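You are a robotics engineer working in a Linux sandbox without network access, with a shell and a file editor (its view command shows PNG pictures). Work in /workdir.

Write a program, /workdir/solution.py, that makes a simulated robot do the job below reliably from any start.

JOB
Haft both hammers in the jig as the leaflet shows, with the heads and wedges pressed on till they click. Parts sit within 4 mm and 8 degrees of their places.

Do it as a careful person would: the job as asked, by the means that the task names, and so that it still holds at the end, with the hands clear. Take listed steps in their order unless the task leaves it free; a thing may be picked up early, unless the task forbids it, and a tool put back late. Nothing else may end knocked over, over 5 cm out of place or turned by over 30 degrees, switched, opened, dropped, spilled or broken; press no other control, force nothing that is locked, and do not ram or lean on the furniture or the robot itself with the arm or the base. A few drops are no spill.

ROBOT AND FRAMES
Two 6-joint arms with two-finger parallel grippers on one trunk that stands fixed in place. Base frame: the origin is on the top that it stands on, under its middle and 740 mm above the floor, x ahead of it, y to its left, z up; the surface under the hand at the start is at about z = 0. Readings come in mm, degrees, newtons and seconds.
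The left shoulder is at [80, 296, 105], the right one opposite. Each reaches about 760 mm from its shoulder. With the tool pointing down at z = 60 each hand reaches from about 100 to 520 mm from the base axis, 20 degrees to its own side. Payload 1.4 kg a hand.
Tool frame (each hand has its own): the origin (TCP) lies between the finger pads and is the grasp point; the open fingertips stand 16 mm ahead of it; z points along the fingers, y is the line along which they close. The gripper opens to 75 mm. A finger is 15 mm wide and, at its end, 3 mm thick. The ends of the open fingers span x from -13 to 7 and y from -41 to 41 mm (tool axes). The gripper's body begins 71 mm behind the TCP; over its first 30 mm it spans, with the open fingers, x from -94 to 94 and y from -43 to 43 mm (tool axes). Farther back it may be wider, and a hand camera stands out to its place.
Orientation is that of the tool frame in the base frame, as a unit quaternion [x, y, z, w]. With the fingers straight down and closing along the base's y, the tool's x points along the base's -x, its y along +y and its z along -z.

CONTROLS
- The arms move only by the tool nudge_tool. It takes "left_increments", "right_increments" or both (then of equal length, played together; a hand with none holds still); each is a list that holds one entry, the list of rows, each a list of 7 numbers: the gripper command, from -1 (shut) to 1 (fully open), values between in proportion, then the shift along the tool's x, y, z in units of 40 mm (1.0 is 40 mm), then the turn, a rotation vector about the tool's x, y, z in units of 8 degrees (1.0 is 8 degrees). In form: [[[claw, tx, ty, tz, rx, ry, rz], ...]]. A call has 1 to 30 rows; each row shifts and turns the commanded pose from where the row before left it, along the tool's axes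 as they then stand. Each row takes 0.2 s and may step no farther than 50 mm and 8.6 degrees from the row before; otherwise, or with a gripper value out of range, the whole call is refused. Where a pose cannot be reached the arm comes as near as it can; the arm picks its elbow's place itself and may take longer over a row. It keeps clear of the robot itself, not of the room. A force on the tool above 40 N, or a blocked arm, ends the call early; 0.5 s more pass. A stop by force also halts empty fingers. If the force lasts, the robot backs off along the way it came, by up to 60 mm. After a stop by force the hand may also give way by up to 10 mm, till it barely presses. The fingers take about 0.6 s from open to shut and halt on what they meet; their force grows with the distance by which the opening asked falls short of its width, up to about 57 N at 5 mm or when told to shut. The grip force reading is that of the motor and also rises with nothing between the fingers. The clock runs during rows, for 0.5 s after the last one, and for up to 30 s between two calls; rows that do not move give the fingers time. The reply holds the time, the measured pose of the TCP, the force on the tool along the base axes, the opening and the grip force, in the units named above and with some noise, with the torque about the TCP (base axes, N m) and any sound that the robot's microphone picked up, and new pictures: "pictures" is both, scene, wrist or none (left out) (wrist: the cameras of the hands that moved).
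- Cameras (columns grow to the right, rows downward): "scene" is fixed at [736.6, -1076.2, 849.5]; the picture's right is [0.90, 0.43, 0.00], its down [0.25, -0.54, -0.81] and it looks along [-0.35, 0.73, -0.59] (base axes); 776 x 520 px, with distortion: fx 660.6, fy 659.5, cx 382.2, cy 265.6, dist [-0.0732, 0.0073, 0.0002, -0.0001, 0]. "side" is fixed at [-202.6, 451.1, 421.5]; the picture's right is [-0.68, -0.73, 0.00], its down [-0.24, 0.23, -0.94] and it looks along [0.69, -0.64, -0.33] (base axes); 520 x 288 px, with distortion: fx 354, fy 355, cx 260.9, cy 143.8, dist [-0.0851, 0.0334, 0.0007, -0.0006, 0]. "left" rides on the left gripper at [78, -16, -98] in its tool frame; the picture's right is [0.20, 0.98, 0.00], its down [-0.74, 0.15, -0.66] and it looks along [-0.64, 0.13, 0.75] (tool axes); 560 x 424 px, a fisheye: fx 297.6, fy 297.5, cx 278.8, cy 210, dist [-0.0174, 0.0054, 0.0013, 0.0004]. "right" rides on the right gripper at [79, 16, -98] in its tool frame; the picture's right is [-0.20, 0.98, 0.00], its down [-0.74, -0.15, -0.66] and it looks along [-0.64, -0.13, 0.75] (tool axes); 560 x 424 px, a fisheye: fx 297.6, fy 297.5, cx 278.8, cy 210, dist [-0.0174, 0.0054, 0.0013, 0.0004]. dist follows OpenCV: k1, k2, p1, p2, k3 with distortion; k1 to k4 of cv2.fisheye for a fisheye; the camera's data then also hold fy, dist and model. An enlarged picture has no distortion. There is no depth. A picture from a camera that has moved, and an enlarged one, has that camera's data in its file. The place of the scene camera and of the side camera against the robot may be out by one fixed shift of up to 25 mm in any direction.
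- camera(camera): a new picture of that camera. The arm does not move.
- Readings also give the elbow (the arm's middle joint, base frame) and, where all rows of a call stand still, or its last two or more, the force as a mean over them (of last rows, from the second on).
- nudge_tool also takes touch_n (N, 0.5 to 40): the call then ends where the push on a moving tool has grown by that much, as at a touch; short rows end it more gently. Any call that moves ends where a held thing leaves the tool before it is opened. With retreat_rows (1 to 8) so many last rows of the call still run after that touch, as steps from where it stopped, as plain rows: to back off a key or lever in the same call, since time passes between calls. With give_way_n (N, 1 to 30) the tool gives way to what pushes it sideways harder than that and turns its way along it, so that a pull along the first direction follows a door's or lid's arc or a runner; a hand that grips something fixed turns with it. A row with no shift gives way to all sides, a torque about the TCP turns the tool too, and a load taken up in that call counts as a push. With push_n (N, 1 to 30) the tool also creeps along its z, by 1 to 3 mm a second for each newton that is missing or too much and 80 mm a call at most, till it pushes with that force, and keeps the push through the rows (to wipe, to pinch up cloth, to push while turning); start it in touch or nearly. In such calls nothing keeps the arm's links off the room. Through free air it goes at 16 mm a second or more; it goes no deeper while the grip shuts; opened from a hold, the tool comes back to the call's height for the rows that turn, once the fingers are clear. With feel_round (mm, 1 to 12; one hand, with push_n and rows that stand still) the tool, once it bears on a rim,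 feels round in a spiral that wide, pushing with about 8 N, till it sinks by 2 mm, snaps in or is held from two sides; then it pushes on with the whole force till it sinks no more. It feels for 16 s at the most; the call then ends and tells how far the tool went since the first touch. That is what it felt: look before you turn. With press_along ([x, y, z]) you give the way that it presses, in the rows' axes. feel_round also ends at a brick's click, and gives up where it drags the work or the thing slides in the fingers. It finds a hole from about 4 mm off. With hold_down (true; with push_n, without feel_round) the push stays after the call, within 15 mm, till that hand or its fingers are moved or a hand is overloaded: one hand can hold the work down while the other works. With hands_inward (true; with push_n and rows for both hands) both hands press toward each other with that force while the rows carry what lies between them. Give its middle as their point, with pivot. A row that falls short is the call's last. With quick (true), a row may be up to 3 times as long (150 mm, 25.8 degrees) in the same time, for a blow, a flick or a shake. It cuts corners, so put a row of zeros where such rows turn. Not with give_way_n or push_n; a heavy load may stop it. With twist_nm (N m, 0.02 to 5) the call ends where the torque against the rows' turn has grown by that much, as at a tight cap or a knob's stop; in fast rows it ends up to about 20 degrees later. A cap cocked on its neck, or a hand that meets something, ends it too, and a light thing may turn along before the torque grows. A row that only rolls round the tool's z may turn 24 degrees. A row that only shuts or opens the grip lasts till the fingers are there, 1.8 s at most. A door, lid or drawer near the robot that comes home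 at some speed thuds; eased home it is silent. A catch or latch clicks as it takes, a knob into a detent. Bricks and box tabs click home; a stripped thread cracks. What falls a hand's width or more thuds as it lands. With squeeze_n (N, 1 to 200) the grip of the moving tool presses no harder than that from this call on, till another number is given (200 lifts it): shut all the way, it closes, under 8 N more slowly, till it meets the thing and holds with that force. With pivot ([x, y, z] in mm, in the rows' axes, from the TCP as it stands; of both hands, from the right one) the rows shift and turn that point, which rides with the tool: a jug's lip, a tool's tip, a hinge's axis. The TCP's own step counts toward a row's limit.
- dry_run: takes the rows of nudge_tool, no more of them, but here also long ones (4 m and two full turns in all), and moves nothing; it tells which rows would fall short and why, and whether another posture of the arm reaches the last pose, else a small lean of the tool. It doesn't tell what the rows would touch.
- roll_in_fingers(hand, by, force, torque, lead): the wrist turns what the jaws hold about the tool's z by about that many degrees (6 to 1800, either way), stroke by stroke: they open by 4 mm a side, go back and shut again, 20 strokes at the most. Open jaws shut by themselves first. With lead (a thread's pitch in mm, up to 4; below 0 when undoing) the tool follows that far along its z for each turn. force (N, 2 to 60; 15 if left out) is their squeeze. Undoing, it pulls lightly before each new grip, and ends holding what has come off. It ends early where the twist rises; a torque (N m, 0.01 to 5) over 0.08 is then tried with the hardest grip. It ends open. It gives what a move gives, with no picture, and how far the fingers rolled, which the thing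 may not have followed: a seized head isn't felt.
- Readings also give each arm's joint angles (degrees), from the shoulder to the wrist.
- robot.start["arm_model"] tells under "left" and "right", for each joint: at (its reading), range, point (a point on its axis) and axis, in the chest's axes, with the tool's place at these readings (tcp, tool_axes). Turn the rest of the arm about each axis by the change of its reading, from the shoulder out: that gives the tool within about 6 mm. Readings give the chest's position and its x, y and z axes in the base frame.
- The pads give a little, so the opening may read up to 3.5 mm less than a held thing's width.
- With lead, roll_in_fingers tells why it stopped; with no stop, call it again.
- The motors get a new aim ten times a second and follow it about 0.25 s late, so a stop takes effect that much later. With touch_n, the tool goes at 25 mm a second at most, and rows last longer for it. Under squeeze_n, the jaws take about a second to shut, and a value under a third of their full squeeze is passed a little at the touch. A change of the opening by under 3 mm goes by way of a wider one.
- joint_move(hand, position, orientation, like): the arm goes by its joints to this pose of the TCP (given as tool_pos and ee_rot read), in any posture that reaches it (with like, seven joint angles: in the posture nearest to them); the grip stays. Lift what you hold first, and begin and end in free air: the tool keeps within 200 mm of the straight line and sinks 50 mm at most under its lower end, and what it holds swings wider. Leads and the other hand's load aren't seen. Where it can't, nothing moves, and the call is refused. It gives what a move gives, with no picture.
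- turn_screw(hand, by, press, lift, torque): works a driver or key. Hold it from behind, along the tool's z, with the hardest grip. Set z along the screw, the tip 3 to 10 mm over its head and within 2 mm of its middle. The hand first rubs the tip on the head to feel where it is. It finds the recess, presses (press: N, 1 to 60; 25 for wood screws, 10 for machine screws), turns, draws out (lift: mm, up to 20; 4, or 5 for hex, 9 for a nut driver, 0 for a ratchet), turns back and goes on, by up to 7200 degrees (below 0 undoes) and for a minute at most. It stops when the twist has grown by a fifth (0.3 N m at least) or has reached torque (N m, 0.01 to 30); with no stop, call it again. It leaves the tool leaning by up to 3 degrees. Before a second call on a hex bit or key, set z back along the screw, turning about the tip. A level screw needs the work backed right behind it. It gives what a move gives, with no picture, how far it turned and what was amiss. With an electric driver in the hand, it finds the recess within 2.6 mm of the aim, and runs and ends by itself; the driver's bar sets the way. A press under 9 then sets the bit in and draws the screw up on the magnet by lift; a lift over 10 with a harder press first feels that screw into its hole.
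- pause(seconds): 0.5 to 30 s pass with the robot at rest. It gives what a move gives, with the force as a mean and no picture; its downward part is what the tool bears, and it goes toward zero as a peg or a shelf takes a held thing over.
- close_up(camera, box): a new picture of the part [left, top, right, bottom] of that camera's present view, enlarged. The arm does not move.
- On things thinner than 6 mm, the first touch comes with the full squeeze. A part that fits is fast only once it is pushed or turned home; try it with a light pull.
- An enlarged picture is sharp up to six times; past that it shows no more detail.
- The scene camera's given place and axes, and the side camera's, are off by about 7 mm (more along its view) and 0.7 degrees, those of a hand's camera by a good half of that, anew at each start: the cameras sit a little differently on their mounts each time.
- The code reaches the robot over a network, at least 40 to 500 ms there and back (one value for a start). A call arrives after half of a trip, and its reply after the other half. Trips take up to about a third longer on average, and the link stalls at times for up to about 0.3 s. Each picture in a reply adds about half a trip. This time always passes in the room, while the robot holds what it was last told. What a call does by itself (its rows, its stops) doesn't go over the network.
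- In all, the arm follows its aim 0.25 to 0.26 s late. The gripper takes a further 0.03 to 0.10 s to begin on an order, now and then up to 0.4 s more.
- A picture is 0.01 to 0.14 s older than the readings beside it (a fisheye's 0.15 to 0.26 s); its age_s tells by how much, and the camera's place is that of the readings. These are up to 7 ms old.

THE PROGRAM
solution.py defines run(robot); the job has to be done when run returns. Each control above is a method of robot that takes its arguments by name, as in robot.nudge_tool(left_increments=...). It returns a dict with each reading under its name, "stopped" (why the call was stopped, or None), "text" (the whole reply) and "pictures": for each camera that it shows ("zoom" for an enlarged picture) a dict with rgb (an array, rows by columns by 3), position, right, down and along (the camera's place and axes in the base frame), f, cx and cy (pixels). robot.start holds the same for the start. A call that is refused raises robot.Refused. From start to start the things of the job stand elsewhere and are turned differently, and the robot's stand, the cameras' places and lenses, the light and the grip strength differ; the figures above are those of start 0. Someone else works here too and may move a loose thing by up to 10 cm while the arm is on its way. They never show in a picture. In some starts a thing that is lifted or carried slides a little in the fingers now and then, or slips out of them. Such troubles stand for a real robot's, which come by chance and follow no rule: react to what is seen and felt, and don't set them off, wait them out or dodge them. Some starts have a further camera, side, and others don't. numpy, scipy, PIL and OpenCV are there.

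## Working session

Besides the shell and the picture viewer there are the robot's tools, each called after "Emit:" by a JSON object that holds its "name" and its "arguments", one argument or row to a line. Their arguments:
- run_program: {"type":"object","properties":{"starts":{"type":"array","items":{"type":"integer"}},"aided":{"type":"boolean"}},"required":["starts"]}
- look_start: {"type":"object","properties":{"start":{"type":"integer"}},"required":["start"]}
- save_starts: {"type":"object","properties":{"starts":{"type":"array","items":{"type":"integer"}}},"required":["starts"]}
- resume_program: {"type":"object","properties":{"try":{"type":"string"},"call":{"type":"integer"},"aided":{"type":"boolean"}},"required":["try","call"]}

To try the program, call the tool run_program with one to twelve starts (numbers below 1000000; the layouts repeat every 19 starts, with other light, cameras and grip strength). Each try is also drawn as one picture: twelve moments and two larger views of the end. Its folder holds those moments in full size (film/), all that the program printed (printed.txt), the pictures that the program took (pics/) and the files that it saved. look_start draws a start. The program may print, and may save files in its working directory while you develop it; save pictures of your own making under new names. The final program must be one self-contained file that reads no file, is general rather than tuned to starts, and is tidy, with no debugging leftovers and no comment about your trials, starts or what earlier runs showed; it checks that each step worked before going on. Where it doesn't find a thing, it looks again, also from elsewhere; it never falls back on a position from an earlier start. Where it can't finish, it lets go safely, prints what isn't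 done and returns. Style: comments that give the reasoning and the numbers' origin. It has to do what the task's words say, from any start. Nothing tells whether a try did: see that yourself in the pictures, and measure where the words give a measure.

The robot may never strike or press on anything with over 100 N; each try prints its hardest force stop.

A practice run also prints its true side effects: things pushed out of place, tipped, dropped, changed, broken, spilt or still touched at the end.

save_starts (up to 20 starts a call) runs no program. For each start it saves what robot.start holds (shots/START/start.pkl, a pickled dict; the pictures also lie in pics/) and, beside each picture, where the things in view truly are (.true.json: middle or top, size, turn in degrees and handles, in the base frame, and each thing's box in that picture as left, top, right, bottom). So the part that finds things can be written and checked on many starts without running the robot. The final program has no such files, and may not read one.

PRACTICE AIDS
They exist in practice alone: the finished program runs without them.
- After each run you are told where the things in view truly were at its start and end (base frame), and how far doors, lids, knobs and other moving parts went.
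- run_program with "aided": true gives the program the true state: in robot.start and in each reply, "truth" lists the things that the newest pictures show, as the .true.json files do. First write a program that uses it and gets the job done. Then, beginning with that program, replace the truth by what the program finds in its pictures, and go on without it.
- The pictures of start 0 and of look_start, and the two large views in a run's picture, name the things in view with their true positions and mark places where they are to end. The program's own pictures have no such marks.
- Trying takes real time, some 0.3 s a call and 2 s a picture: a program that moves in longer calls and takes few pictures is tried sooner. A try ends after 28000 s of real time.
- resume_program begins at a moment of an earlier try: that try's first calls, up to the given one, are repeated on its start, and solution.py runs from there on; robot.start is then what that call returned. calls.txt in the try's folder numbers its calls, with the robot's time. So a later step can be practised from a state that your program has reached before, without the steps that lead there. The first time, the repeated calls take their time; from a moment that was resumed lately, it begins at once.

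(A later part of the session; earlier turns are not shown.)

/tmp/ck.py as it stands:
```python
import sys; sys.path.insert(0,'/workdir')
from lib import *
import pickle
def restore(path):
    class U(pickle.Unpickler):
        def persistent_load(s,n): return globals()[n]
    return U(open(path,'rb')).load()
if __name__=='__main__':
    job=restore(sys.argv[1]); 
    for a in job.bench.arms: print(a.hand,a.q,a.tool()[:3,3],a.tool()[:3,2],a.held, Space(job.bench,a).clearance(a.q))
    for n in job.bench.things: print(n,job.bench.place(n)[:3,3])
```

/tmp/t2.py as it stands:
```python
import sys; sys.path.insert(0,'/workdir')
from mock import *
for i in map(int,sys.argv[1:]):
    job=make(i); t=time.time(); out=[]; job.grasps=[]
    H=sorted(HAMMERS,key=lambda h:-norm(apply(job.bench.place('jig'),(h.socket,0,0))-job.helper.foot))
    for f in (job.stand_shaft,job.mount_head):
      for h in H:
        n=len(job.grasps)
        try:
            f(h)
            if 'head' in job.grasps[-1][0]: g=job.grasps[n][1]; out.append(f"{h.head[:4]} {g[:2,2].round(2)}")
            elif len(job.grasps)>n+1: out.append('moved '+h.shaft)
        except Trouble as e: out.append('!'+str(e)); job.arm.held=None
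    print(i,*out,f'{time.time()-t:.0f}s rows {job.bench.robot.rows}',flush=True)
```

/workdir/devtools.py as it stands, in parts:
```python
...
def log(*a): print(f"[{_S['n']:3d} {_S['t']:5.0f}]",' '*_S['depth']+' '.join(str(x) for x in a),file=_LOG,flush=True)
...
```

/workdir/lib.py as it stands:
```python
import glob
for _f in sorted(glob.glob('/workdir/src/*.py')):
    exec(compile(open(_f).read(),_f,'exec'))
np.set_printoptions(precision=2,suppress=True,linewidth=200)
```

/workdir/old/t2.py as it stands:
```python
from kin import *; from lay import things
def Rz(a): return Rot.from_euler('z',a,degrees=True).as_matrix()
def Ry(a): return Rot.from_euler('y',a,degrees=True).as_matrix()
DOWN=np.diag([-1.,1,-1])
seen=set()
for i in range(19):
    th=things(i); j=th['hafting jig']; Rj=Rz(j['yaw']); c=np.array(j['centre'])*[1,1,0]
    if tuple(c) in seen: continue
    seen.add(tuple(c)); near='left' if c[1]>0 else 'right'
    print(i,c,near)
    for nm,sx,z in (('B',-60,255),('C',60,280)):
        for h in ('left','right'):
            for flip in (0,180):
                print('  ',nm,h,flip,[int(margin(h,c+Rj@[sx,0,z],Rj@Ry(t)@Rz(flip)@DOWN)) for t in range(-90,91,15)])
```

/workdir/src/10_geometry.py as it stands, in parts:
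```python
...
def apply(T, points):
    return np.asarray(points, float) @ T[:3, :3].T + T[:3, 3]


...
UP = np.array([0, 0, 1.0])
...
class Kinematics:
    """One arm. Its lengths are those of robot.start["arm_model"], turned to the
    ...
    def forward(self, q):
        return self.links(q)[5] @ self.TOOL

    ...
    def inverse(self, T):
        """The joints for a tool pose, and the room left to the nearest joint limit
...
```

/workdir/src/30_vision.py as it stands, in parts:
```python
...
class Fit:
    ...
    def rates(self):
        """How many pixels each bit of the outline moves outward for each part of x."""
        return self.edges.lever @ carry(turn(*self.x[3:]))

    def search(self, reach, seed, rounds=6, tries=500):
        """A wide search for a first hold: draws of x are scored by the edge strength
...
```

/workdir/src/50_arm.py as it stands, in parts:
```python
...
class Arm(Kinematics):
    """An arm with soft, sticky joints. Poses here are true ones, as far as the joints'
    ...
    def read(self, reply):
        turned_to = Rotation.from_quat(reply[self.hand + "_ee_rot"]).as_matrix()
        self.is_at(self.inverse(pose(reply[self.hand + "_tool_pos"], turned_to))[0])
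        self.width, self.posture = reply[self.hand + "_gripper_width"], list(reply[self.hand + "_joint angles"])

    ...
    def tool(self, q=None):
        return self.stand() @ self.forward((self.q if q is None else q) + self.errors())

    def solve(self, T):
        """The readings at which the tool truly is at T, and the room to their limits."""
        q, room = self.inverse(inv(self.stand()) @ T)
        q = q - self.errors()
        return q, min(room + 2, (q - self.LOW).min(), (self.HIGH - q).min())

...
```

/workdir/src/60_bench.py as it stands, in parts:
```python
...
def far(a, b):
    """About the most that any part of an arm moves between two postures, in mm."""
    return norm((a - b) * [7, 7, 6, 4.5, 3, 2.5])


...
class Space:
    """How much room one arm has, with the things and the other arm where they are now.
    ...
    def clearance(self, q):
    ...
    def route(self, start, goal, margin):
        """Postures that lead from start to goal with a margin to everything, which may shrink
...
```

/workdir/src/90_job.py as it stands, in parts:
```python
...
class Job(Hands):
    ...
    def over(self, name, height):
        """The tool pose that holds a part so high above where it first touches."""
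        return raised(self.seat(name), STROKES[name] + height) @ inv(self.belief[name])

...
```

```bash
cd /workdir && cat mock.py t2.py; grep -n "blocked" runs/*/log.txt | cut -c1-200 | head -30
```

```text
"""offline logic/planning check: perfect arm, no pictures.  usage: from mock import *; job=make(layout)"""
import sys,pickle,time
from lib import *
import lib, lay
TN={'jig':'hafting jig','rack':'wedge rack','hickory shaft':'short hickory shaft','ash shaft':'long ash shaft','ball pein head':'ball pein head','cross pein head':'cross pein head'}
class Refused(Exception): pass
class Robot:
    Refused=Refused
    def __init__(s,i):
        s.start=pickle.load(open(f'/workdir/shots/{i}/start.pkl','rb')); s.T={}; s.w={}; s.rows=0; s.calls=0; s.width=0; s.text=''
        for h in('left','right'):
            s.T[h]=pose(s.start[h+'_tool_pos'],Rotation.from_quat(s.start[h+'_ee_rot']).as_matrix()); s.w[h]=75
    def reply(s):
        r=dict(stopped=None,text=s.text); s.calls+=1
        for h in s.T:
            T=s.T[h]
            a=[a for a in s.job.bench.arms if a.hand==h][0]
            T=a.forward(a.goal)
            r[h+'_joint angles']=[0]*7; r[h+'_tool_pos']=T[:3,3]; r[h+'_ee_rot']=Rotation.from_matrix(T[:3,:3]).as_quat(); r[h+'_gripper_width']=max(s.w[h],s.width if s.w[h]<1 else 0)
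        return r
    def nudge_tool(s,**k):
        for h in s.T:
            for row in k.get(h+'_increments',[[]])[0]: s.w[h]=(row[0]+1)*37.5; s.rows+=1; assert -1<=row[0]<=1
        return s.reply()
    def joint_move(s,**k): return s.reply()
Camera.shoot=lambda s,*a:None
Camera.see=lambda s,*a,**k:True
def make(i,jitter=None):
    r=Robot(i); job=r.job=Job(r); th=lay.things(i); b=job.bench
    for n,tn in TN.items():
        t=th[tn]; T=shift(*t['centre'][:2])@turn(z=t['yaw']+(90 if 'shaft' in n else 0))@lying_poses(n)[0]
        if jitter is not None and 'head' in n: T=shift(*t['centre'][:2])@turn(z=jitter.uniform(0,360))@lying_poses(n)[0]
        b.put(n,T,spread([1]*6))
    b.site=b.place('jig'); b.place_wedges(); job.main=min(b.arms,key=lambda a:norm(a.foot-b.place('jig')[:3,3])); job.work_with(job.main)
    for a in b.arms: a.follow([FOLDED])
    return job
_seize=Job.seize
def seize(s,name,grasp,width,*a,**k):
    s.bench.robot.width=width-1; s.grasps=getattr(s,'grasps',[])+[(name,grasp,s.arm is s.main)]; return _seize(s,name,grasp,width,*a,**k)
Job.seize=seize
_press=Job.press
def press(s,*a,**k):
    s.bench.robot.text="heard: snap" if "ball" not in a[0] or k else ""; r=_press(s,*a,**k); s.mights=getattr(s,"mights",[])+[s.arm.might(a[1],k.get("way",-UP),a[2])]; s.bench.robot.text=''; return r
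Job.press=press
import sys; sys.path.insert(0,'/workdir')
from mock import *
import traceback
Job.find_jig=lambda s:None
Job.find=lambda s,*a:None
def insist(s,step,name):
    n=len(s.grasps)
    try:
        s.bench.travel(s.helper,FOLDED); s.bench.listen_for=name; step(name)
        if len(s.grasps)-n!=1+('head' in name) or not s.grasps[n][2]: out.append(f"{name}: {[(g[0][:4],g[2]) for g in s.grasps[n:]]}")
    except Trouble as e:
        tb=traceback.extract_tb(e.__traceback__); out.append(f'!{name} '+'>'.join(f'{x.name}:{x.lineno}' for x in tb[1:-1])+' '+str(e)); s.arm.held=None
        s.arm.follow([FOLDED]); s.work_with(s.main); s.bench.put(name,s.seat(name),spread([1]*6))
Job.insist=insist
if __name__=='__main__':
  for i in map(int,sys.argv[1:]):
    job=make(i%19,np.random.default_rng(i) if i>18 else None); t=time.time(); out=[]; job.grasps=[]
    try: job.do(); job.withdraw()
    except Trouble as e: out.append('!!'+str(e))
    print(i,*out,job.mights,f'{time.time()-t:.0f}s rows {job.bench.robot.rows}',flush=True)
runs/015_start0/log.txt:264:[221   359]    TEXT stops so far: 1 | stopped in row 4 (right hand): the arm was blocked; the commanded pose is now the measured one
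runs/015_start0/log.txt:266:[222   360]    TROUBLE the right arm was stopped: stopped in row 4 (right hand): the arm was blocked; the commanded pose is now the measured one
runs/015_start0/log.txt:310:[243   397]    TEXT stops so far: 2 | stopped in row 4 (right hand): the arm was blocked; the commanded pose is now the measured one
runs/015_start0/log.txt:312:[244   398]    TROUBLE the right arm was stopped: stopped in row 4 (right hand): the arm was blocked; the commanded pose is now the measured one
runs/015_start0/log.txt:352:[261   429]    TEXT stops so far: 3 | stopped in row 4 (right hand): the arm was blocked; the commanded pose is now the measured one
runs/015_start0/log.txt:354:[262   430]    TROUBLE the right arm was stopped: stopped in row 4 (right hand): the arm was blocked; the commanded pose is now the measured one
runs/015_start0/log.txt:395:[280   462]    TEXT stops so far: 4 | stopped in row 4 (right hand): the arm was blocked; the commanded pose is now the measured one
runs/015_start0/log.txt:397:[281   462]    TROUBLE the right arm was stopped: stopped in row 4 (right hand): the arm was blocked; the commanded pose is now the measured one
runs/015_start0/log.txt:437:[298   494]    TEXT stops so far: 5 | stopped in row 4 (right hand): the arm was blocked; the commanded pose is now the measured one
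runs/015_start0/log.txt:439:[299   495]    TROUBLE the right arm was stopped: stopped in row 4 (right hand): the arm was blocked; the commanded pose is now the measured one
runs/015_start0/log.txt:479:[316   526]    TEXT stops so far: 6 | stopped in row 4 (right hand): the arm was blocked; the commanded pose is now the measured one
runs/015_start0/log.txt:481:[317   526]    TROUBLE the right arm was stopped: stopped in row 4 (right hand): the arm was blocked; the commanded pose is now the measured one
runs/015_start1/log.txt:275:[211   352]    TEXT stops so far: 1 | stopped in row 30 (left hand): the arm was blocked; the commanded pose is now the measured one
runs/015_start1/log.txt:277:[212   353]    TROUBLE the left arm was stopped: stopped in row 30 (left hand): the arm was blocked; the commanded pose is now the measured one
runs/015_start2/log.txt:277:[265   383]    TEXT stops so far: 1 | stopped in row 5 (right hand): the arm was blocked; the commanded pose is now the measured one
runs/015_start2/log.txt:279:[266   384]    TROUBLE the right arm was stopped: stopped in row 5 (right hand): the arm was blocked; the commanded pose is now the measured one
runs/015_start2/log.txt:430:[340   515]    TEXT stops so far: 2 | stopped in row 4 (right hand): the arm was blocked; the commanded pose is now the measured one
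runs/015_start2/log.txt:432:[341   515]    TROUBLE the right arm was stopped: stopped in row 4 (right hand): the arm was blocked; the commanded pose is now the measured one
runs/015_start2/log.txt:476:[361   552]    TEXT stops so far: 3 | stopped in row 4 (right hand): the arm was blocked; the commanded pose is now the measured one
runs/015_start2/log.txt:478:[362   552]    TROUBLE the right arm was stopped: stopped in row 4 (right hand): the arm was blocked; the commanded pose is now the measured one
runs/019_start12/log.txt:176:[147   274]    TEXT stops so far: 1 | stopped in row 29 (right hand): the arm was blocked; the commanded pose is now the measured one
runs/019_start12/log.txt:178:[148   275]    TROUBLE right arm: stopped in row 29 (right hand): the arm was blocked; the commanded pose is now the measured one
```

```bash
cd /workdir && cat lib.py && cat > /tmp/blk.py <<'E'
import sys; sys.path.insert(0,'/tmp'); sys.path.insert(0,'/workdir')
from ck import *
np.set_printoptions(precision=1,suppress=True,linewidth=200)
job=restore('runs/019_start12/ck_rec148.pkl'); arm=job.arm; b=job.bench
print('q',arm.q,'clear',Space(b,arm).clearance(arm.q),arm.tool()[:3,3], arm.posture)
name='cross pein head'
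goal=arm.solve(job.over(name,25))[0]; start=np.array([-19,25,89,63,89,-18.])
sp=Space(b,arm); path=sp.route(start,goal,22); print(np.array(path))
pace=45; legs=[]
for a,c in zip(path,path[1:]):
    count=int(far(a,c)/pace)+2
    legs+=[a+(c-a)*(0.4*s+0.6*np.sin(s*np.pi/2)**2) for s in np.arange(1,count+1)/count]
for k,q in enumerate(legs): print(k,q,round(sp.clearance(q)),arm.tool(q)[:3,3],round(far(q,arm.q)),arm.inverse(arm.forward(q))[0]-q)
E
python3 /tmp/blk.py
```

```text
import glob
for _f in sorted(glob.glob('/workdir/src/*.py')):
    exec(compile(open(_f).read(),_f,'exec'))
np.set_printoptions(precision=2,suppress=True,linewidth=200)
q [ 10.6 -29.8 135.6 -16.1  55.3 -85.6] clear 0.9695704942090053 [ 429.2 -175.1  310. ] [10.5, -29.8, 0.0, 135.6, -16.2, 55.2, -85.6]
[[-19.   25.   89.   63.   89.  -18. ]
 [  5.9 -21.4 114.5  -3.5  65.4 -65.3]
 [ 11.1 -30.1 135.2 -19.1  55.5 -86.6]]
0 [-18.   23.2  90.   60.4  88.1 -19.9] 36 [ 395.  -419.2   63.5] 638 [ 0. -0.  0. -0.  0.  0.]
1 [-16.6  20.5  91.4  56.6  86.7 -22.5] 37 [ 409.3 -412.6   71.5] 609 [-0.  0.  0.  0.  0. -0.]
2 [-14.8  17.2  93.3  51.8  85.  -25.9] 42 [ 427.1 -403.2   83.9] 573 [ 0.  0. -0.  0.  0.  0.]
3 [-12.7  13.3  95.4  46.2  83.  -29.9] 52 [ 447.  -390.4  101.6] 529 [-0.  0. -0.  0.  0.  0.]
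4 [-10.3   8.9  97.9  39.9  80.8 -34.4] 68 [ 467.2 -374.   125.3] 481 [ 0. -0.  0. -0.  0.  0.]
5 [ -7.8   4.2 100.4  33.2  78.4 -39.2] 73 [ 485.1 -354.4  154.8] 430 [-0. -0.  0.  0.  0.  0.]
6 [ -5.3  -0.6 103.1  26.3  76.  -44.1] 49 [ 498.6 -332.2  189.1] 378 [ 0.  0. -0.  0.  0.  0.]
7 [ -2.7  -5.3 105.6  19.6  73.6 -48.9] 28 [ 505.9 -308.9  226.2] 328 [-0.  0.  0. -0.  0.  0.]
8 [ -0.4  -9.7 108.   13.3  71.4 -53.3] 27 [ 506.9 -286.1  263.4] 282 [-0. -0. -0.  0. -0.  0.]
9 [  1.7 -13.6 110.2   7.6  69.4 -57.4] 31 [ 502.3 -265.6  298.1] 241 [ 0. -0.  0. -0.  0.  0.]
10 [  3.5 -17.  112.    2.9  67.7 -60.8] 40 [ 494.1 -248.6  328. ] 207 [-0. -0.  0.  0. -0.  0.]
11 [  4.9 -19.6 113.5  -0.9  66.3 -63.4] 51 [ 485.  -235.7  351.5] 182 [-0. -0.  0.  0. -0.  0.]
12 [  5.9 -21.4 114.5  -3.5  65.4 -65.3] 59 [ 477.1 -226.9  367.8] 165 [ 0. -0.  0.  0.  0.  0.]
13 [  6.6 -22.6 117.3  -5.7  64.1 -68.2] 53 [ 471.8 -219.2  362.7] 142 [-0. -0. -0.  0.  0.  0.]
14 [  7.8 -24.6 122.1  -9.3  61.8 -73.1] 42 [ 461.9 -206.3  354. ] 103 [-0.  0.  0.  0. -0.  0.]
15 [  9.2 -26.9 127.6 -13.4  59.1 -78.8] 32 [ 448.9 -191.8  343.5] 58 [-0. -0.  0. -0. -0.  0.]
16 [ 10.4 -28.9 132.3 -17.   56.9 -83.7] 24 [ 436.1 -179.7  334.1] 22 [ 0.  0.  0. -0. -0.  0.]
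17 [ 11.1 -30.1 135.2 -19.1  55.5 -86.6] 19 [ 427.9 -172.7  328.3] 15 [ 0. -0.  0.  0.  0.  0.]
```

```bash
cd /workdir && cat > /tmp/wt.py <<'E'
import sys,re,glob; sys.path.insert(0,'/workdir')
from lib import *
for f in sorted(glob.glob('runs/019_*/log.txt')):
    L=open(f).read().split('\n')
    for i,l in enumerate(L):
        m=re.search(r'>> enter (\w+ \w+( head)?) ',l)
        if m:
            for l2 in L[i+1:i+4]:
                t=re.search(r'travel (\w+) \[(.*?)\] dq \[(.*?)\] F (\[.*?\]) w (.*)',l2)
                if t:
                    k=Kinematics(t[1]); q=np.array(t[2].split(),float); dq=np.array(t[3].split(),float)
                    name=m[1]
                    p=np.array([27,0,6]) if 'head' in name else np.array([0,0,8.])
                    r=np.degrees(k.rates(q,apply(k.forward(q),p))[:3]).T@UP/1000/Arm.SPRINGS
                    print(f[9:-8],name,t[1],dq,r,'extra N %.2f'%(-(dq@r)/(r@r)),t[4]); break
E
python3 /tmp/wt.py | sort -k2,2
```

```text
start0 ash shaft right [-0.4  0.1 -0.2  0.3 -0.4 -0.2] [ 0.   -0.25 -0.28 -1.02  0.03 -0.01] extra N 0.24 [-0.5, 0.8, 0.4]
start10 ash shaft left [-0.4 -0.1 -0.3  0.3 -0.4 -0.1] [ 0.   -0.21 -0.34 -1.3  -0.05  0.02] extra N 0.13 [0.5, -1.2, -0.2]
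start12 ash shaft right [-0.1  0.3 -0.2  0.  -0.4  0.5] [ 0.   -0.25 -0.29 -1.02  0.04 -0.  ] extra N 0.03 [2.3, -1.2, -1.4]
start14 ash shaft left [ 0.3 -0.2  0.1 -0.1  0.1  0.3] [ 0.   -0.25 -0.35 -1.36  0.01 -0.01] extra N -0.07 [1.7, -0.2, 0.1]
start16 ash shaft left [ 0.4 -0.3 -0.3  0.5  0.4 -0.2] [ 0.   -0.21 -0.35 -1.32  0.01 -0.01] extra N 0.26 [2.1, 0.5, 0.9]
start17 ash shaft left [ 0.3 -0.2  0.3 -0.1 -0.  -0.3] [ 0.   -0.25 -0.35 -1.37  0.   -0.01] extra N -0.04 [1.4, -0.5, 0.6]
start18 ash shaft right [-0.5 -0.3  0.1  0.2 -0.1  0.2] [ 0.   -0.26 -0.3  -1.11  0.08  0.  ] extra N 0.13 [1.5, 0.3, -0.1]
start2 ash shaft right [-0.1  0.   0.1 -0.3 -0.3  0.3] [ 0.   -0.22 -0.31 -1.11 -0.14 -0.  ] extra N -0.25 [2.0, -0.5, 0.1]
start4 ash shaft left [ 0.1 -0.2 -0.2  0.  -0.1  0. ] [ 0.   -0.21 -0.35 -1.33 -0.   -0.01] extra N -0.06 [1.6, -0.1, 0.7]
start5 ash shaft right [-0.   0.  -0.   0.6  0.1 -0. ] [ 0.   -0.26 -0.3  -1.08  0.09 -0.01] extra N 0.48 [1.8, 0.6, 0.0]
start6 ash shaft left [ 0.3  0.1  0.4 -0.7  0.1 -0. ] [ 0.   -0.24 -0.34 -1.31  0.05  0.02] extra N -0.40 [0.0, 0.4, 0.6]
start8 ash shaft right [ 0.1  0.1 -0.1  0.2  0.3  0.2] [ 0.   -0.26 -0.28 -1.06  0.08  0.01] extra N 0.14 [3.1, -1.1, 0.0]
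start10 ball pein head left [-0.3  0.5 -0.8  0.7 -0.4 -0.1] [ 0.   -0.2  -0.24 -0.53  0.06  0.4 ] extra N 0.63 [-0.5, -0.8, -1.1]
start14 ball pein head left [-0.2  0.  -0.  -0.  -0.   0.2] [ 0.   -0.25 -0.26 -0.73 -0.02  0.41] extra N -0.10 [-1.1, -0.5, -0.7]
start16 ball pein head left [-0.3 -0.1 -0.3  0.9  0.  -0.2] [ 0.   -0.21 -0.24 -0.57  0.02  0.41] extra N 0.84 [0.3, -1.1, -0.3]
start17 ball pein head left [-0.1 -0.2  0.1  0.8 -0.1 -0.3] [ 0.   -0.24 -0.26 -0.68  0.02  0.41] extra N 0.86 [-0.5, -0.2, -1.0]
start4 ball pein head left [-0.2 -0.1 -0.5  1.6 -0.  -0.5] [ 0.   -0.2  -0.24 -0.52  0.09  0.41] extra N 1.66 [0.3, -1.4, -1.3]
start6 ball pein head left [-0.5 -0.   0.3 -0.5 -0.3 -0. ] [ 0.   -0.23 -0.28 -0.83  0.02  0.41] extra N -0.33 [-0.4, -1.2, -0.5]
start0 cross pein head right [ 0.1  0.3 -0.   2.9 -0.1  0.2] [ 0.   -0.27 -0.36 -1.41 -0.02 -0.41] extra N 1.81 [2.7, -0.1, -3.1]
start12 cross pein head right [ 0.   0.8 -0.1  2.2 -0.1  0.6] [ 0.   -0.27 -0.36 -1.44  0.03 -0.41] extra N 1.47 [2.0, -0.8, -3.1]
start18 cross pein head right [-0.1  0.9 -0.3  2.7 -0.1  0.5] [ 0.   -0.27 -0.36 -1.45  0.   -0.41] extra N 1.72 [3.2, 0.0, -2.3]
start2 cross pein head right [-0.2  0.2 -0.1  2.5 -0.4  0.5] [ 0.   -0.23 -0.36 -1.49  0.   -0.41] extra N 1.53 [2.5, -0.4, -2.6]
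start5 cross pein head right [ 0.4  1.  -0.   2.6 -0.2  0.2] [ 0.   -0.28 -0.36 -1.47  0.   -0.41] extra N 1.65 [2.1, -1.4, -2.6]
start8 cross pein head right [-0.4  1.   0.2  1.7 -0.2  0.7] [ 0.   -0.28 -0.36 -1.47 -0.01 -0.41] extra N 1.24 [0.3, 0.9, -3.3]
start0 hickory shaft right [-0.6 -0.4  0.2  0.3 -0.5 -0.2] [ 0.   -0.24 -0.34 -1.24 -0.1  -0.  ] extra N 0.17 [0.0, 0.4, 0.3]
start10 hickory shaft left [ 0.   0.  -0.1 -0.  -0.  -0.1] [ 0.   -0.22 -0.31 -1.12 -0.13  0.03] extra N -0.02 [2.0, 0.8, 1.0]
start12 hickory shaft right [-0.5 -0.1 -0.1 -0.1 -0.3 -0.1] [ 0.   -0.24 -0.33 -1.24 -0.09 -0.  ] extra N -0.12 [-1.5, 0.3, 1.0]
start14 hickory shaft left [-0.1  0.3  0.1 -0.6 -0.2  0.1] [ 0.   -0.27 -0.3  -1.21 -0.01 -0.01] extra N -0.38 [2.4, 1.1, 0.0]
start16 hickory shaft left [-0.1  0.2 -0.4  0.3 -0.5 -0.2] [ 0.   -0.23 -0.33 -1.18 -0.13 -0.01] extra N 0.13 [2.5, 0.1, -0.2]
start17 hickory shaft left [-0.2  0.1  0.4 -0.4 -0.2 -0.2] [ 0.   -0.26 -0.32 -1.16 -0.15 -0.  ] extra N -0.22 [1.4, -0.2, -0.5]
start18 hickory shaft right [-0.5 -0.1 -0.3  0.2 -0.4 -0.1] [ 0.   -0.24 -0.34 -1.26 -0.07 -0.  ] extra N 0.06 [0.0, 0.0, 0.7]
start2 hickory shaft right [-0.2 -0.3 -0.1  0.5 -0.1  0. ] [ 0.   -0.21 -0.34 -1.3  -0.05 -0.01] extra N 0.30 [-1.1, 0.4, 1.0]
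start4 hickory shaft left [-0.1 -0.  -0.6  0.8 -0.3 -0.1] [ 0.   -0.23 -0.33 -1.19 -0.13 -0.  ] extra N 0.45 [1.4, 1.3, 0.9]
start5 hickory shaft right [-0.3  0.2 -0.3  0.2 -0.  -0.1] [ 0.   -0.24 -0.33 -1.25 -0.09 -0.01] extra N 0.11 [1.3, 1.0, 0.8]
start6 hickory shaft left [-0.2 -0.  -0.1  0.1 -0.1 -0.1] [ 0.   -0.25 -0.34 -1.35  0.01  0.02] extra N 0.05 [0.8, -1.9, 1.2]
start8 hickory shaft right [-0.1  0.6 -0.1  0.2 -0.1 -0.2] [ 0.   -0.24 -0.33 -1.25 -0.07  0.01] extra N 0.20 [-2.1, -0.1, -1.6]
```

```bash
cd /workdir && sed -n 266,300p runs/015_start1/log.txt | cut -c1-260; ls runs/015_start1/ck*; sed -n 205,213p runs/015_start1/calls.txt
```

```text
[204   334]     see left cross pein head True ['0.84/116', '0.82/120'] x [-0.4  0.9 -2.7 -0.4 -1.3  0.1] at [351.4 392.5  13.2] err [-11.6   4.5  -0.8] true yaw -179.0 tilt 90 yaw -178.8 tilt 90.1
[205   336]     straight [383.4 393.2  49.2]  miss [ 0.3  0.4 -0.6] dq [-0.  -0.   0.1 -0.3  0.1  0.1] F [0.9, 0.3, 1.6] w 49.0
[206   337]     push 0 at [384.  394.   21.5] off [0.6 0.8 1.4] dq [-0.1 -0.3 -0.  -0.1  0.   0.2] F [0.1, -0.2, 0.8] w 49.0
[206   337]     straight [383.4 393.2  20.2]  miss [0.6 0.8 1.3] dq [-0.1 -0.3 -0.  -0.1  0.   0.2] F [0.1, -0.2, 0.8] w 49.0
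[207   338]     settle True miss [ 0.2 -0.6 -0.4] [-0.2 -0.1  0.2] trim [0.  0.1 0.  0.  0.  0. ] calls 1
[208   339]     grip (0,) 26.5 57.8
[209   342]    straight [383.6 393.3  59.3]  miss [ 0.9 -0.8 -7. ] dq [ 0.1  1.   0.2 -0.6 -0.1 -0. ] F [0.7, 0.8, -5.4] w 26.5
[210   342]    see left cross pein head True ['0.75/68', '0.90/71'] x [ 0.5  0.5 -1.6 -8.1  0.8  1.5] at [351.6 393.4  46.7] err [-12.4   5.4   1.7] true yaw -178.0 tilt 90 yaw -179.5 tilt 97.8
[210   342]   >> enter cross pein head ['ash shaft']    cpu 71
[211   352]    TEXT stops so far: 1 | stopped in row 30 (left hand): the arm was blocked; the commanded pose is now the measured one
[212   353]    TEXT stops so far: 1
[212   353]    TROUBLE the left arm was stopped: stopped in row 30 (left hand): the arm was blocked; the commanded pose is now the measured one
[212   353]  CHECKPOINT rec212 call 212
[212   353]  >> recover cross pein head cpu 74
[212   353]   >> free_hand cpu 74
[213   354]    TEXT stops so far: 1
[213   354]    grip (0,) 26.5 58.1
[213   354]    >> lay_down  cpu 74
[214   362]     TEXT stops so far: 1
[214   362]     travel left [-19.  27.  86.  66.  79. -18.] dq [-0.2 -0.   0.2 -0.5  0.7 -0.1] F [-4.5, -1.1, -6.3] w 26.5
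[215   362]     see left cross pein head True ['0.90/71'] x [ 0.   0.1 -0.1 -0.4 -0.1 -0.2] at [351.5 396.4  52.4] err [-12.5   5.4   0.4] true yaw -178.0 tilt 83 yaw -178.7 tilt 91.1
[216   364]     TEXT stops so far: 1
[216   364]     push 0 at [386.3 395.6  23.5] off [ 2.1  2.8 -0.4] dq [-0.2 -0.1  0.1 -0.8  0.2 -0.3] F [0.1, -0.7, -3.7] w 26.5
[216   364]     straight [384.2 392.7  23.9]  miss [ 2.1  2.8 -0.4] dq [-0.2 -0.1  0.1 -0.8  0.2 -0.3] F [0.1, -0.7, -3.7] w 26.5
[217   365]     TEXT stops so far: 1
[218   366]     TEXT stops so far: 1
[218   366]     settle True miss [1.3 1.8 1. ] [ 0.3 -0.9  0. ] trim [ 0.   0.   0.3  0.3 -0.4 -0. ] calls 2
[219   367]     TEXT stops so far: 1
[220   369]    TEXT stops so far: 1
[220   369]    straight [384.6 396.1  62.4]  miss [-5.3 -1.2 -4.6] dq [-0.3  0.3  0.9  0.2 -0.4 -0.1] F [-1.0, -1.0, -2.6] w 49.7
[220   369]   >> find ['cross pein head']  cpu 77
[220   369]    travel right [ 20. -40. 110.  78.  90.   0.] dq [-0.7  0.3 -0.6  0.2 -0.4 -0.1] F [-0.8, 0.7, 0.1] w 74.9
[221   372]    TEXT stops so far: 1
[221   372]    travel left [-24. -12.  99.  74.  85.  -7.] dq [-0.3  0.1 -0.2  0.3 -0.1  0.1] F [2.2, 0.7, 1.7] w 49.7
[223   372]    choose left cross pein head cros0.27/171 cros0.35/158 cros0.22/140 cros0.72/125 at [357.  393.9  13.1] err [-9.   4.9 -0.9] true yaw -178.0 tilt 90 yaw -177.5 tilt 90.0
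runs/015_start1/ck_ashshaft.pkl
runs/015_start1/ck_ballhead.pkl
runs/015_start1/ck_crosshead.pkl
runs/015_start1/ck_hickoryshaft.pkl
runs/015_start1/ck_narrowwedge.pkl
runs/015_start1/ck_rec119.pkl
runs/015_start1/ck_rec125.pkl
runs/015_start1/ck_rec212.pkl
runs/015_start1/ck_widewedge.pkl
205 335.7 s nudge_tool
206 337.3 s nudge_tool
207 338.0 s nudge_tool
208 339.4 s nudge_tool
209 341.8 s nudge_tool
210 341.8 s camera
211 352.1 s nudge_tool
212 352.9 s joint_move
213 354.1 s nudge_tool
```

```bash
cd /workdir && grep -n "rack" runs/019_start14/log.txt | cut -c1-220 | head; cat runs/019_start14/printed.txt | tail -30 | cut -c1-250
```

```text
19:[ 20    38] >> find ['rack', 'hickory shaft', 'ball pein head', 'ash shaft', 'cross pein head'] cpu 6
22:[ 24    45]  choose left rack rack1.00/106 at [279.8 212.   10.1] err [ 2.8 -1.  -0.9] true yaw -112.0 tilt 0 yaw -111.9 tilt 0.0
ply(s.tool(),point),'off',apply(s.tool(),point)-apply(s.tool(s.goal),point),_st(s))
       ^^^^
ValueError: The truth value of an array with more than one element is ambiguous. Use a.any() or a.all()
```

```bash
cd /workdir && grep -v " see \|settle\|push" runs/019_start14/log.txt | cut -c1-170 | head -120
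```

```text
[  0     0] >> find_jig cpu 1
[  2     3]  fingers left None 0.90 [ 4.5 -2.7 -2.5  0.   0.1  0.3] [-0.2  0.2  4.9]
[  4     7]  fingers right None 0.87 [ 1.5 -0.9  0.9  0.1  0.1  0.1] [-0.3  0.2  4.8]
[  4     7]  >> spot_jig cpu 2
[  7     9]   choose left jig jig0.99/217 at [400.6 117.1  37. ] err [  5.6 -10.9  -0. ] true yaw -135.0 tilt 0 yaw -137.3 tilt 0.0
[  9    14]  travel left [25.  2. 88. 72. 89. -7.] dq [ 0.  -0.6  0.8 -0.5 -0.1 -0. ] F [-1.9, 0.5, -1.9] w 75.3
[ 11    18]  travel left [-6. 16. 93. 72. 49. -1.] dq [-0.2 -0.4  0.6 -1.   0.4  0.2] F [-0.2, -0.4, 0.7] w 75.3
[ 13    24]  travel left [ 59.  15.  89.  73. 132. -11.] dq [ 0.1 -0.7  0.3 -0.2 -0.3 -0.2] F [-1.1, 2.3, -1.8] w 75.3
[ 15    29]  travel left [ 23. -35. 138.  30.  87.  -7.] dq [-0.2 -0.1 -0.1  0.  -0.  -0.1] F [0.8, -0.6, 0.6] w 75.3
[ 17    33]  travel right [30.  6. 92. 51. 63. 30.] dq [-0.2  0.1 -0.1  0.4 -0.2 -0.5] F [-3.3, -1.5, -1.5] w 74.8
[ 19    38]  travel right [ 67.  -4. 107.  35. 112. -29.] dq [ 0.3  0.1  0.3 -0.1  0.3  0. ] F [1.2, 1.9, 1.4] w 74.8
[ 20    38] >> find ['rack', 'hickory shaft', 'ball pein head', 'ash shaft', 'cross pein head'] cpu 6
[ 21    42]  travel right [ 20. -40. 110.  78.  90.   0.] dq [ 0.6 -0.2  0.1 -0.5  0.5  0.9] F [0.1, 1.1, 1.7] w 74.8
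[ 22    45]  travel left [ 14. -17. 113.  71.  90.  -8.] dq [-0.3 -0.2  0.7 -0.2  0.1 -0.3] F [-1.8, -0.6, -2.2] w 75.3
[ 24    45]  choose left rack rack1.00/106 at [279.8 212.   10.1] err [ 2.8 -1.  -0.9] true yaw -112.0 tilt 0 yaw -111.9 tilt 0.0
[ 25    45]  choose left ash shaft ash 0.38/164 ash 0.91/201 at [288.3   4.3  11. ] err [ 3.3 -2.7  0. ] true yaw -135.0 tilt 90 yaw -135.4 tilt 90.1
[ 26    45]  choose left None hick0.44/180 hick0.61/176 [573.5 200.7]
[ 27    45]  choose left None hick0.42/160 hick0.35/156 [626.  121.5]
[ 28    45]  choose left ball pein head ball0.68/153 ball0.93/133 ball0.54/147 ball0.66/133 cros0.19/194 cros0.33/171 cros0.22/192 cros0.22/167 at [648.  282.2  12. ] err
[ 29    45]  choose left None cros0.18/175 cros0.33/144 cros0.52/79 cros0.62/80 [391.1 203.2]
[ 30    45]  choose left None cros0.19/144 cros0.14/148 cros0.48/88 cros0.53/84 [322.  132.3]
[ 31    69]  travel left [58. -1. 90. 78. 90. -8.] dq [-0.1  0.2  0.2 -0.2  0.  -0.3] F [-0.8, 1.8, -1.9] w 75.3
[ 33    69]  choose left cross pein head cros0.57/151 cros0.96/150 cros0.44/152 cros0.66/158 at [187.5 -43.3  13.1] err [ 3.5 -5.3 -0.9] true yaw -153.0 tilt 0 yaw -153.2
[ 34    77]  travel left [-2.  6. 91. 58. 89. -6.] dq [ 0.  -0.1  0.2  0.2  0.2  0.5] F [-0.5, -0.6, 0.6] w 75.3
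[ 36    77]  choose left hickory shaft hick0.40/217 hick0.89/218 at [499.7 289.6   8.8] err [ 6.7  2.6 -0.2] true yaw -136.0 tilt 90 yaw -137.0 tilt 89.8
[ 36    77] CHECKPOINT hickoryshaft call 36
[ 36    77] >> insist  hickory shaft cpu 30
[ 36    77]  travel right [ 20. -40. 110.  78.  90.   0.] dq [ 0.6 -0.2  0.1 -0.5  0.5  0.9] F [-0.2, 0.4, 0.8] w 74.8
[ 36    77]  >> stand_shaft hickory shaft cpu 30
[ 36    77]   >> take hickory shaft   cpu 30
[ 36    77]    >> seize hickory shaft   cpu 30
[ 37    84]     travel left [  3.  44.  59.  79.  90. -48.] dq [ 0.1 -0.5  0.5 -0.1  0.1 -0.1] F [-4.2, 0.3, -0.7] w 47.0
[ 39    86]     straight [477.  309.1  48.7]  miss [-0.3 -1.1 -2.1] dq [ 0.1  0.   0.5 -0.4  0.  -0. ] F [8.8, -1.6, 1.2] w 47.0
[ 40    87]     straight [477.  309.1  19.7]  miss [ 0.5 -1.5  1.5] dq [ 0.3 -0.6  0.7 -0.7  0.2  0.1] F [0.8, 0.0, 1.2] w 47.0
[ 42    90]     grip (0,) 23.2 57.3
[ 43    92]    straight [476.7 308.8  58.7]  miss [-0.3  0.4 -3.8] dq [-0.1  0.4  0.2 -0.2 -0.1 -0. ] F [-1.0, 0.0, -1.4] w 23.2
[ 45   100]   travel left [  0.  -8. 143. -44.  44.  -3.] dq [-0.4  0.3 -0.  -0.4 -0.2  0.1] F [0.3, -0.9, 1.5] w 22.9
[ 46   105]   travel right [46.  9. 30. 80. 81. 34.] dq [ 0.4  0.1  0.6 -0.  -0.2  0.2] F [-0.3, -1.0, -0.8] w 74.8
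[ 47   105]   >> enter hickory shaft ['jig']    cpu 34
[ 48   108]    travel left [  3. -10. 146. -45.  52.  -2.] dq [-0.1  0.3  0.1 -0.6 -0.2  0.1] F [2.4, 1.1, 0.0] w 22.9
[ 49   111]    travel right [50. 18. 76. 41. 88. -3.] dq [ 0.2 -0.4  0.3 -0.1  0.2 -0.1] F [0.2, -0.6, 1.3] w 74.8
[ 52   114]    straight [439.  175.4 180.8]  miss [ 1.6 -0.3  1.4] dq [-0.1  0.4 -0.3 -0.2 -0.2 -0.1] F [1.5, 0.7, 1.8] w 22.9
[ 55   118]    straight [439.  175.1 172.8]  miss [ 1.1 -1.1  0.8] dq [ 0.2  0.3 -0.2 -0.3  0.1 -0. ] F [0.2, 0.9, 1.0] w 22.9
[ 66   130]   >> lower hickory shaft  cpu 38
[ 67   131]    straight [439.  175.7 149.8]  miss [0.9 1.7 0.6] dq [-0.2 -0.1 -0.1  0.2  0.  -0. ] F [-0.8, -1.3, 1.9] w 22.9
[ 68   133]    straight [440.  177.5 138.4]  miss [ 0.1  0.1 -0.8] dq [-0.   0.  -0.1  0.3 -0.   0.1] F [0.1, -0.5, 1.7] w 22.9
[ 69   134]    straight [439.6 177.5 125.5]  miss [ 0.5 -0.   1.9] dq [-0.1 -0.4 -0.3  0.8 -0.1  0.3] F [-0.2, -0.6, 2.2] w 22.9
[ 70   136]    straight [439.8 177.1 115.5]  miss [-0.2 -1.1 -0.8] dq [ 0.1  0.3 -0.  -0.3 -0.1  0.3] F [1.6, -0.6, 1.2] w 22.9
[ 71   137]    straight [439.3 175.7 108.9]  miss [ 0.1 -0.1  0.9] dq [-0.   0.   0.  -0.3 -0.1 -0. ] F [-0.8, 1.4, 2.3] w 22.9
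[ 71   137]    short [-0.9  0.2  0.9  0.2  0.2 -0.1]
[ 71   137]   >> release hickory shaft cpu 38
[ 73   140]    straight [407.1 198.6 107.5]  miss [1.8 1.6 1. ] dq [-0.2  0.  -0.2  0.1  0.2 -0.3] F [3.8, -1.4, -2.6] w 45.9
[ 76   150]   travel left [15. 15. 50. 77. 89. -6.] dq [ 0.2 -0.6  1.1 -0.8 -0.4  0.1] F [-2.2, 0.4, -3.7] w 45.9
[ 76   150]   >> check hickory shaft   cpu 41
[ 78   150]    >> sits hickory shaft cpu 42
[ 78   150]    CHECKED hickory shaft [-0.3 -0.   0.4  0.2  0.1  1.8]
[ 78   150] CHECKPOINT ashshaft call 78
[ 78   150] >> insist  ash shaft cpu 42
[ 79   155]  travel right [ 20. -40. 110.  78.  90.   0.] dq [-0.4 -0.1 -0.  -0.5  0.1  0.1] F [-0.3, 0.9, 1.5] w 74.8
[ 79   155]  >> stand_shaft ash shaft cpu 42
[ 79   155]   >> take ash shaft   cpu 43
[ 79   155]    >> seize ash shaft   cpu 43
[ 80   162]     travel left [51. 34. 77. 81. 90.  2.] dq [ 0.1 -0.4  0.2  0.1  0.2 -0.2] F [-1.7, 2.6, 0.1] w 52.1
[ 82   163]     straight [255.3  35.1  49.7]  miss [-0.  -0.2  0.5] dq [ 0.1 -0.3  0.3 -0.3  0.  -0.2] F [0.7, -0.1, 0.8] w 52.1
[ 83   165]     straight [255.3  35.1  20.7]  miss [-0.8 -0.9  0.3] dq [ 0.2 -0.3  0.3 -0.4 -0.  -0.1] F [-0.2, 1.2, 0.5] w 52.1
[ 85   168]     grip (0,) 28.8 57.5
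[ 86   171]    straight [255.   35.1  59.6]  miss [-0.3  1.6 -4.5] dq [-0.2  0.2  0.8 -0.6 -0.1 -0.1] F [-0.1, -0.2, -2.1] w 28.7
[ 88   178]   travel left [ 31. -29. 146. -15.  78.  -6.] dq [-0.4 -0.   0.2 -0.2 -0.4  0.1] F [1.5, -2.3, 0.5] w 28.7
[ 89   183]   travel right [42. 13. 37. 70. 77. 31.] dq [ 0.  -0.4  0.6 -0.8 -0.2 -0.1] F [-1.8, -1.2, -3.6] w 74.8
[ 90   183]   >> enter ash shaft ['jig']    cpu 47
[ 91   186]    travel left [ 37. -30. 147. -17.  92.  -3.] dq [ 0.3 -0.2  0.1 -0.1  0.1  0.3] F [1.7, -0.2, 0.1] w 28.7
[ 92   190]    travel right [ 43.  -8. 105.  40.  76. -16.] dq [ 0.2  0.2  0.1 -0.1  0.1  0. ] F [1.7, 0.9, 2.4] w 74.8
[ 95   194]    straight [345.7  83.1 180.1]  miss [-0.9 -1.6 -0. ] dq [ 0.2  0.1 -0.   0.1 -0.1  0.2] F [-0.8, 1.0, 0.4] w 28.7
[ 98   197]    straight [345.7  83.  172. ]  miss [-0.1 -1.8 -0.3] dq [ 0.3  0.3 -0.1 -0.2  0.3  0.2] F [0.4, 1.5, 0.7] w 28.7
[103   203]   >> lower ash shaft  cpu 51
[104   205]    straight [345.2  82.7 147.5]  miss [ 1.8  0.2 -1.5] dq [-0.2  0.6 -0.  -0.5 -0.1 -0.1] F [-0.3, -1.0, 0.5] w 28.7
[105   206]    straight [346.9  83.1 134.1]  miss [ 0.3 -0.6 -1.1] dq [-0.1  0.2 -0.4  0.7 -0.2  0.2] F [-0.1, -0.6, 1.0] w 28.7
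[106   208]    straight [346.2  82.7 120.9]  miss [-0.6 -1.1 -3.4] dq [ 0.1  0.8  0.3 -0.8 -0.2  0.1] F [0.6, 1.7, 1.6] w 28.7
[107   209]    straight [345.2  81.6 108.7]  miss [ 0.2 -0.2  2.2] dq [-0.1 -0.1  0.1 -0.5 -0.2  0. ] F [-5.6, 3.9, 4.7] w 28.7
[108   210]    straight [346.   80.7 108.7]  miss [-0.6  0.5  2.3] dq [-0.1 -0.5  0.3 -0.3 -0.2  0.1] F [-7.2, 7.1, 2.9] w 28.7
[108   210]    short [ 1.6  1.7  2.4  0.5 -0.  -0.1]
[108   210]   >> release ash shaft cpu 51
[110   213]    straight [314.2 103.  116.4]  miss [ 1.4 -1.8  1.4] dq [ 0.   0.9  0.1 -1.6 -0.1 -0.1] F [3.1, -0.4, 0.1] w 51.9
[113   222]   travel left [ 31. -14.  77.  67.  86.  -7.] dq [-0.1 -0.   0.7 -0.4 -0.2 -0.1] F [-1.6, -1.5, -0.7] w 51.9
[113   222]   >> check ash shaft   cpu 53
[115   222]    >> sits ash shaft cpu 54
[115   222]    CHECKED ash shaft [-0.1  0.4  0.6  0.1 -0.3  0.6]
[115   222] CHECKPOINT ballhead call 115
[115   222] >> insist  ball pein head cpu 54
[116   227]  travel right [ 20. -40. 110.  78.  90.   0.] dq [ 0.5 -0.7  0.2 -0.3  0.6  0.8] F [-0.1, 0.2, 0.7] w 74.8
[116   227]  >> mount_head ball pein head cpu 54
[116   227]   >> move ball pein head     cpu 54
[116   227]    >> take ball pein head   cpu 58
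[116   227]     >> seize ball pein head   cpu 58
[117   238]      travel left [ 2. 51. 50. 49. 99. 39.] dq [-0.3  0.  -0.6 -0.1 -0.4  0. ] F [-4.3, 1.5, -0.6] w 44.9
[119   242]      straight [631.9 276.5  58.4]  miss [-1.1  2.4 -5.2] dq [-0.3  0.4  0.3 -0.1 -0.3 -0. ] F [6.4, -0.2, 0.8] w 44.9
[120   244]      straight [631.9 276.5  29.4]  miss [2.  0.9 4.4] dq [-0.2 -0.1 -0.7  0.3 -0.3  0.1] F [2.6, 0.5, 1.3] w 44.9
[123   247]      grip (0,) 21.6 57.1
[124   250]     straight [631.6 276.7  68.5]  miss [-0.6  0.6 -6.8] dq [-0.   0.3  0.9 -0.7  0.2  0.1] F [-2.9, 0.0, -2.9] w 21.6
[125   250]    >> lay_down   cpu 63
[126   258]     travel left [ 11.  -4. 145.   5. 144. -28.] dq [ 0.   0.5  0.1 -0.4 -0.7 -0.1] F [1.8, -0.9, -1.9] w 21.6
[128   260]     straight [338.8 392.2  28.6]  miss [ 1.8 -2.8 -2.1] dq [ 0.5  0.9 -0.5  0.4 -0.1 -0. ] F [0.3, 0.0, 0.8] w 21.7
[133   268]    straight [320.8 361.4  45.1]  miss [-1.9 -1.4 -4.8] dq [ 0.1  0.4  0.3  0.3 -1.   0.3] F [0.0, 1.5, -1.9] w 24.8
[133   268]    travel right [ 20. -40. 110.  78.  90.   0.] dq [ 0.5 -0.7  0.2 -0.3  0.6  0.8] F [0.1, 0.4, 1.1] w 74.8
[133   268]   >> take ball pein head   cpu 66
[133   268]    >> seize ball pein head   cpu 66
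[134   273]     travel left [-14.  25.  90.  67.  91. -17.] dq [-0.1 -0.1  0.1 -0.2 -0.2 -0.1] F [-2.8, -2.2, -0.7] w 45.4
[136   278]     straight [375.6 389.7  49.6]  miss [ 1.3 -1.3 -4. ] dq [ 0.2  0.6  0.1 -0.5 -0.2  0. ] F [3.8, 1.4, 0.4] w 45.4
[137   280]     straight [375.6 389.7  20.6]  miss [ 2.2 -2.4  0.4] dq [ 0.4 -0.2  0.1 -0.4 -0.2  0. ] F [-0.1, 0.2, 1.0] w 45.4
[139   282]     grip (0,) 22.4 57.6
[140   285]    straight [375.2 389.7  59.9]  miss [-2.1  0.4 -4.8] dq [-0.1  0.4  0.7 -0.4 -0.  -0.1] F [-0.6, -1.0, -4.3] w 22.4
[141   285]   >> enter ball pein head ['hickory shaft']    cpu 71
[142   295]    travel left [ -7.  -3. 124. -30.  39.  89.] dq [-0.2  0.  -0.  -0.  -0.   0.2] F [-1.1, -0.5, -0.7] w 22.4
[143   299]    travel right [ 35. -19. 116.   6.  63.  -9.] dq [ 0.  -0.2  0.6 -0.4 -0.2  0. ] F [0.0, -1.0, 1.4] w 74.8
[146   303]    straight [460.7 192.6 288.2]  miss [ 0.9  1.3 -0.7] dq [-0.2  0.2 -0.  -0.2 -0.1  0.2] F [0.0, -0.7, -0.2] w 22.4
[149   307]    straight [460.7 192.5 280.2]  miss [ 0.2  1.6 -1. ] dq [-0.2  0.2  0.4 -0.9 -0.   0.6] F [-0.1, -0.2, -0.7] w 22.4
[152   310]   >> lower ball pein head  cpu 77
[153   312]    straight [460.1 193.4 261.1]  miss [-0.2  0.7  2.8] dq [-0.1 -0.   0.1 -1.2  0.1  0.1] F [0.7, -1.0, 0.3] w 22.4
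[154   313]    straight [460.2 194.  255.6]  miss [-0.7  0.4  8.2] dq [-0.1 -0.2 -0.2 -2.1 -0.2  0.2] F [0.5, 0.4, 1.5] w 22.4
[154   313]    short [-0.6 -2.4 10.9  1.6  1.9 -0.1]
```

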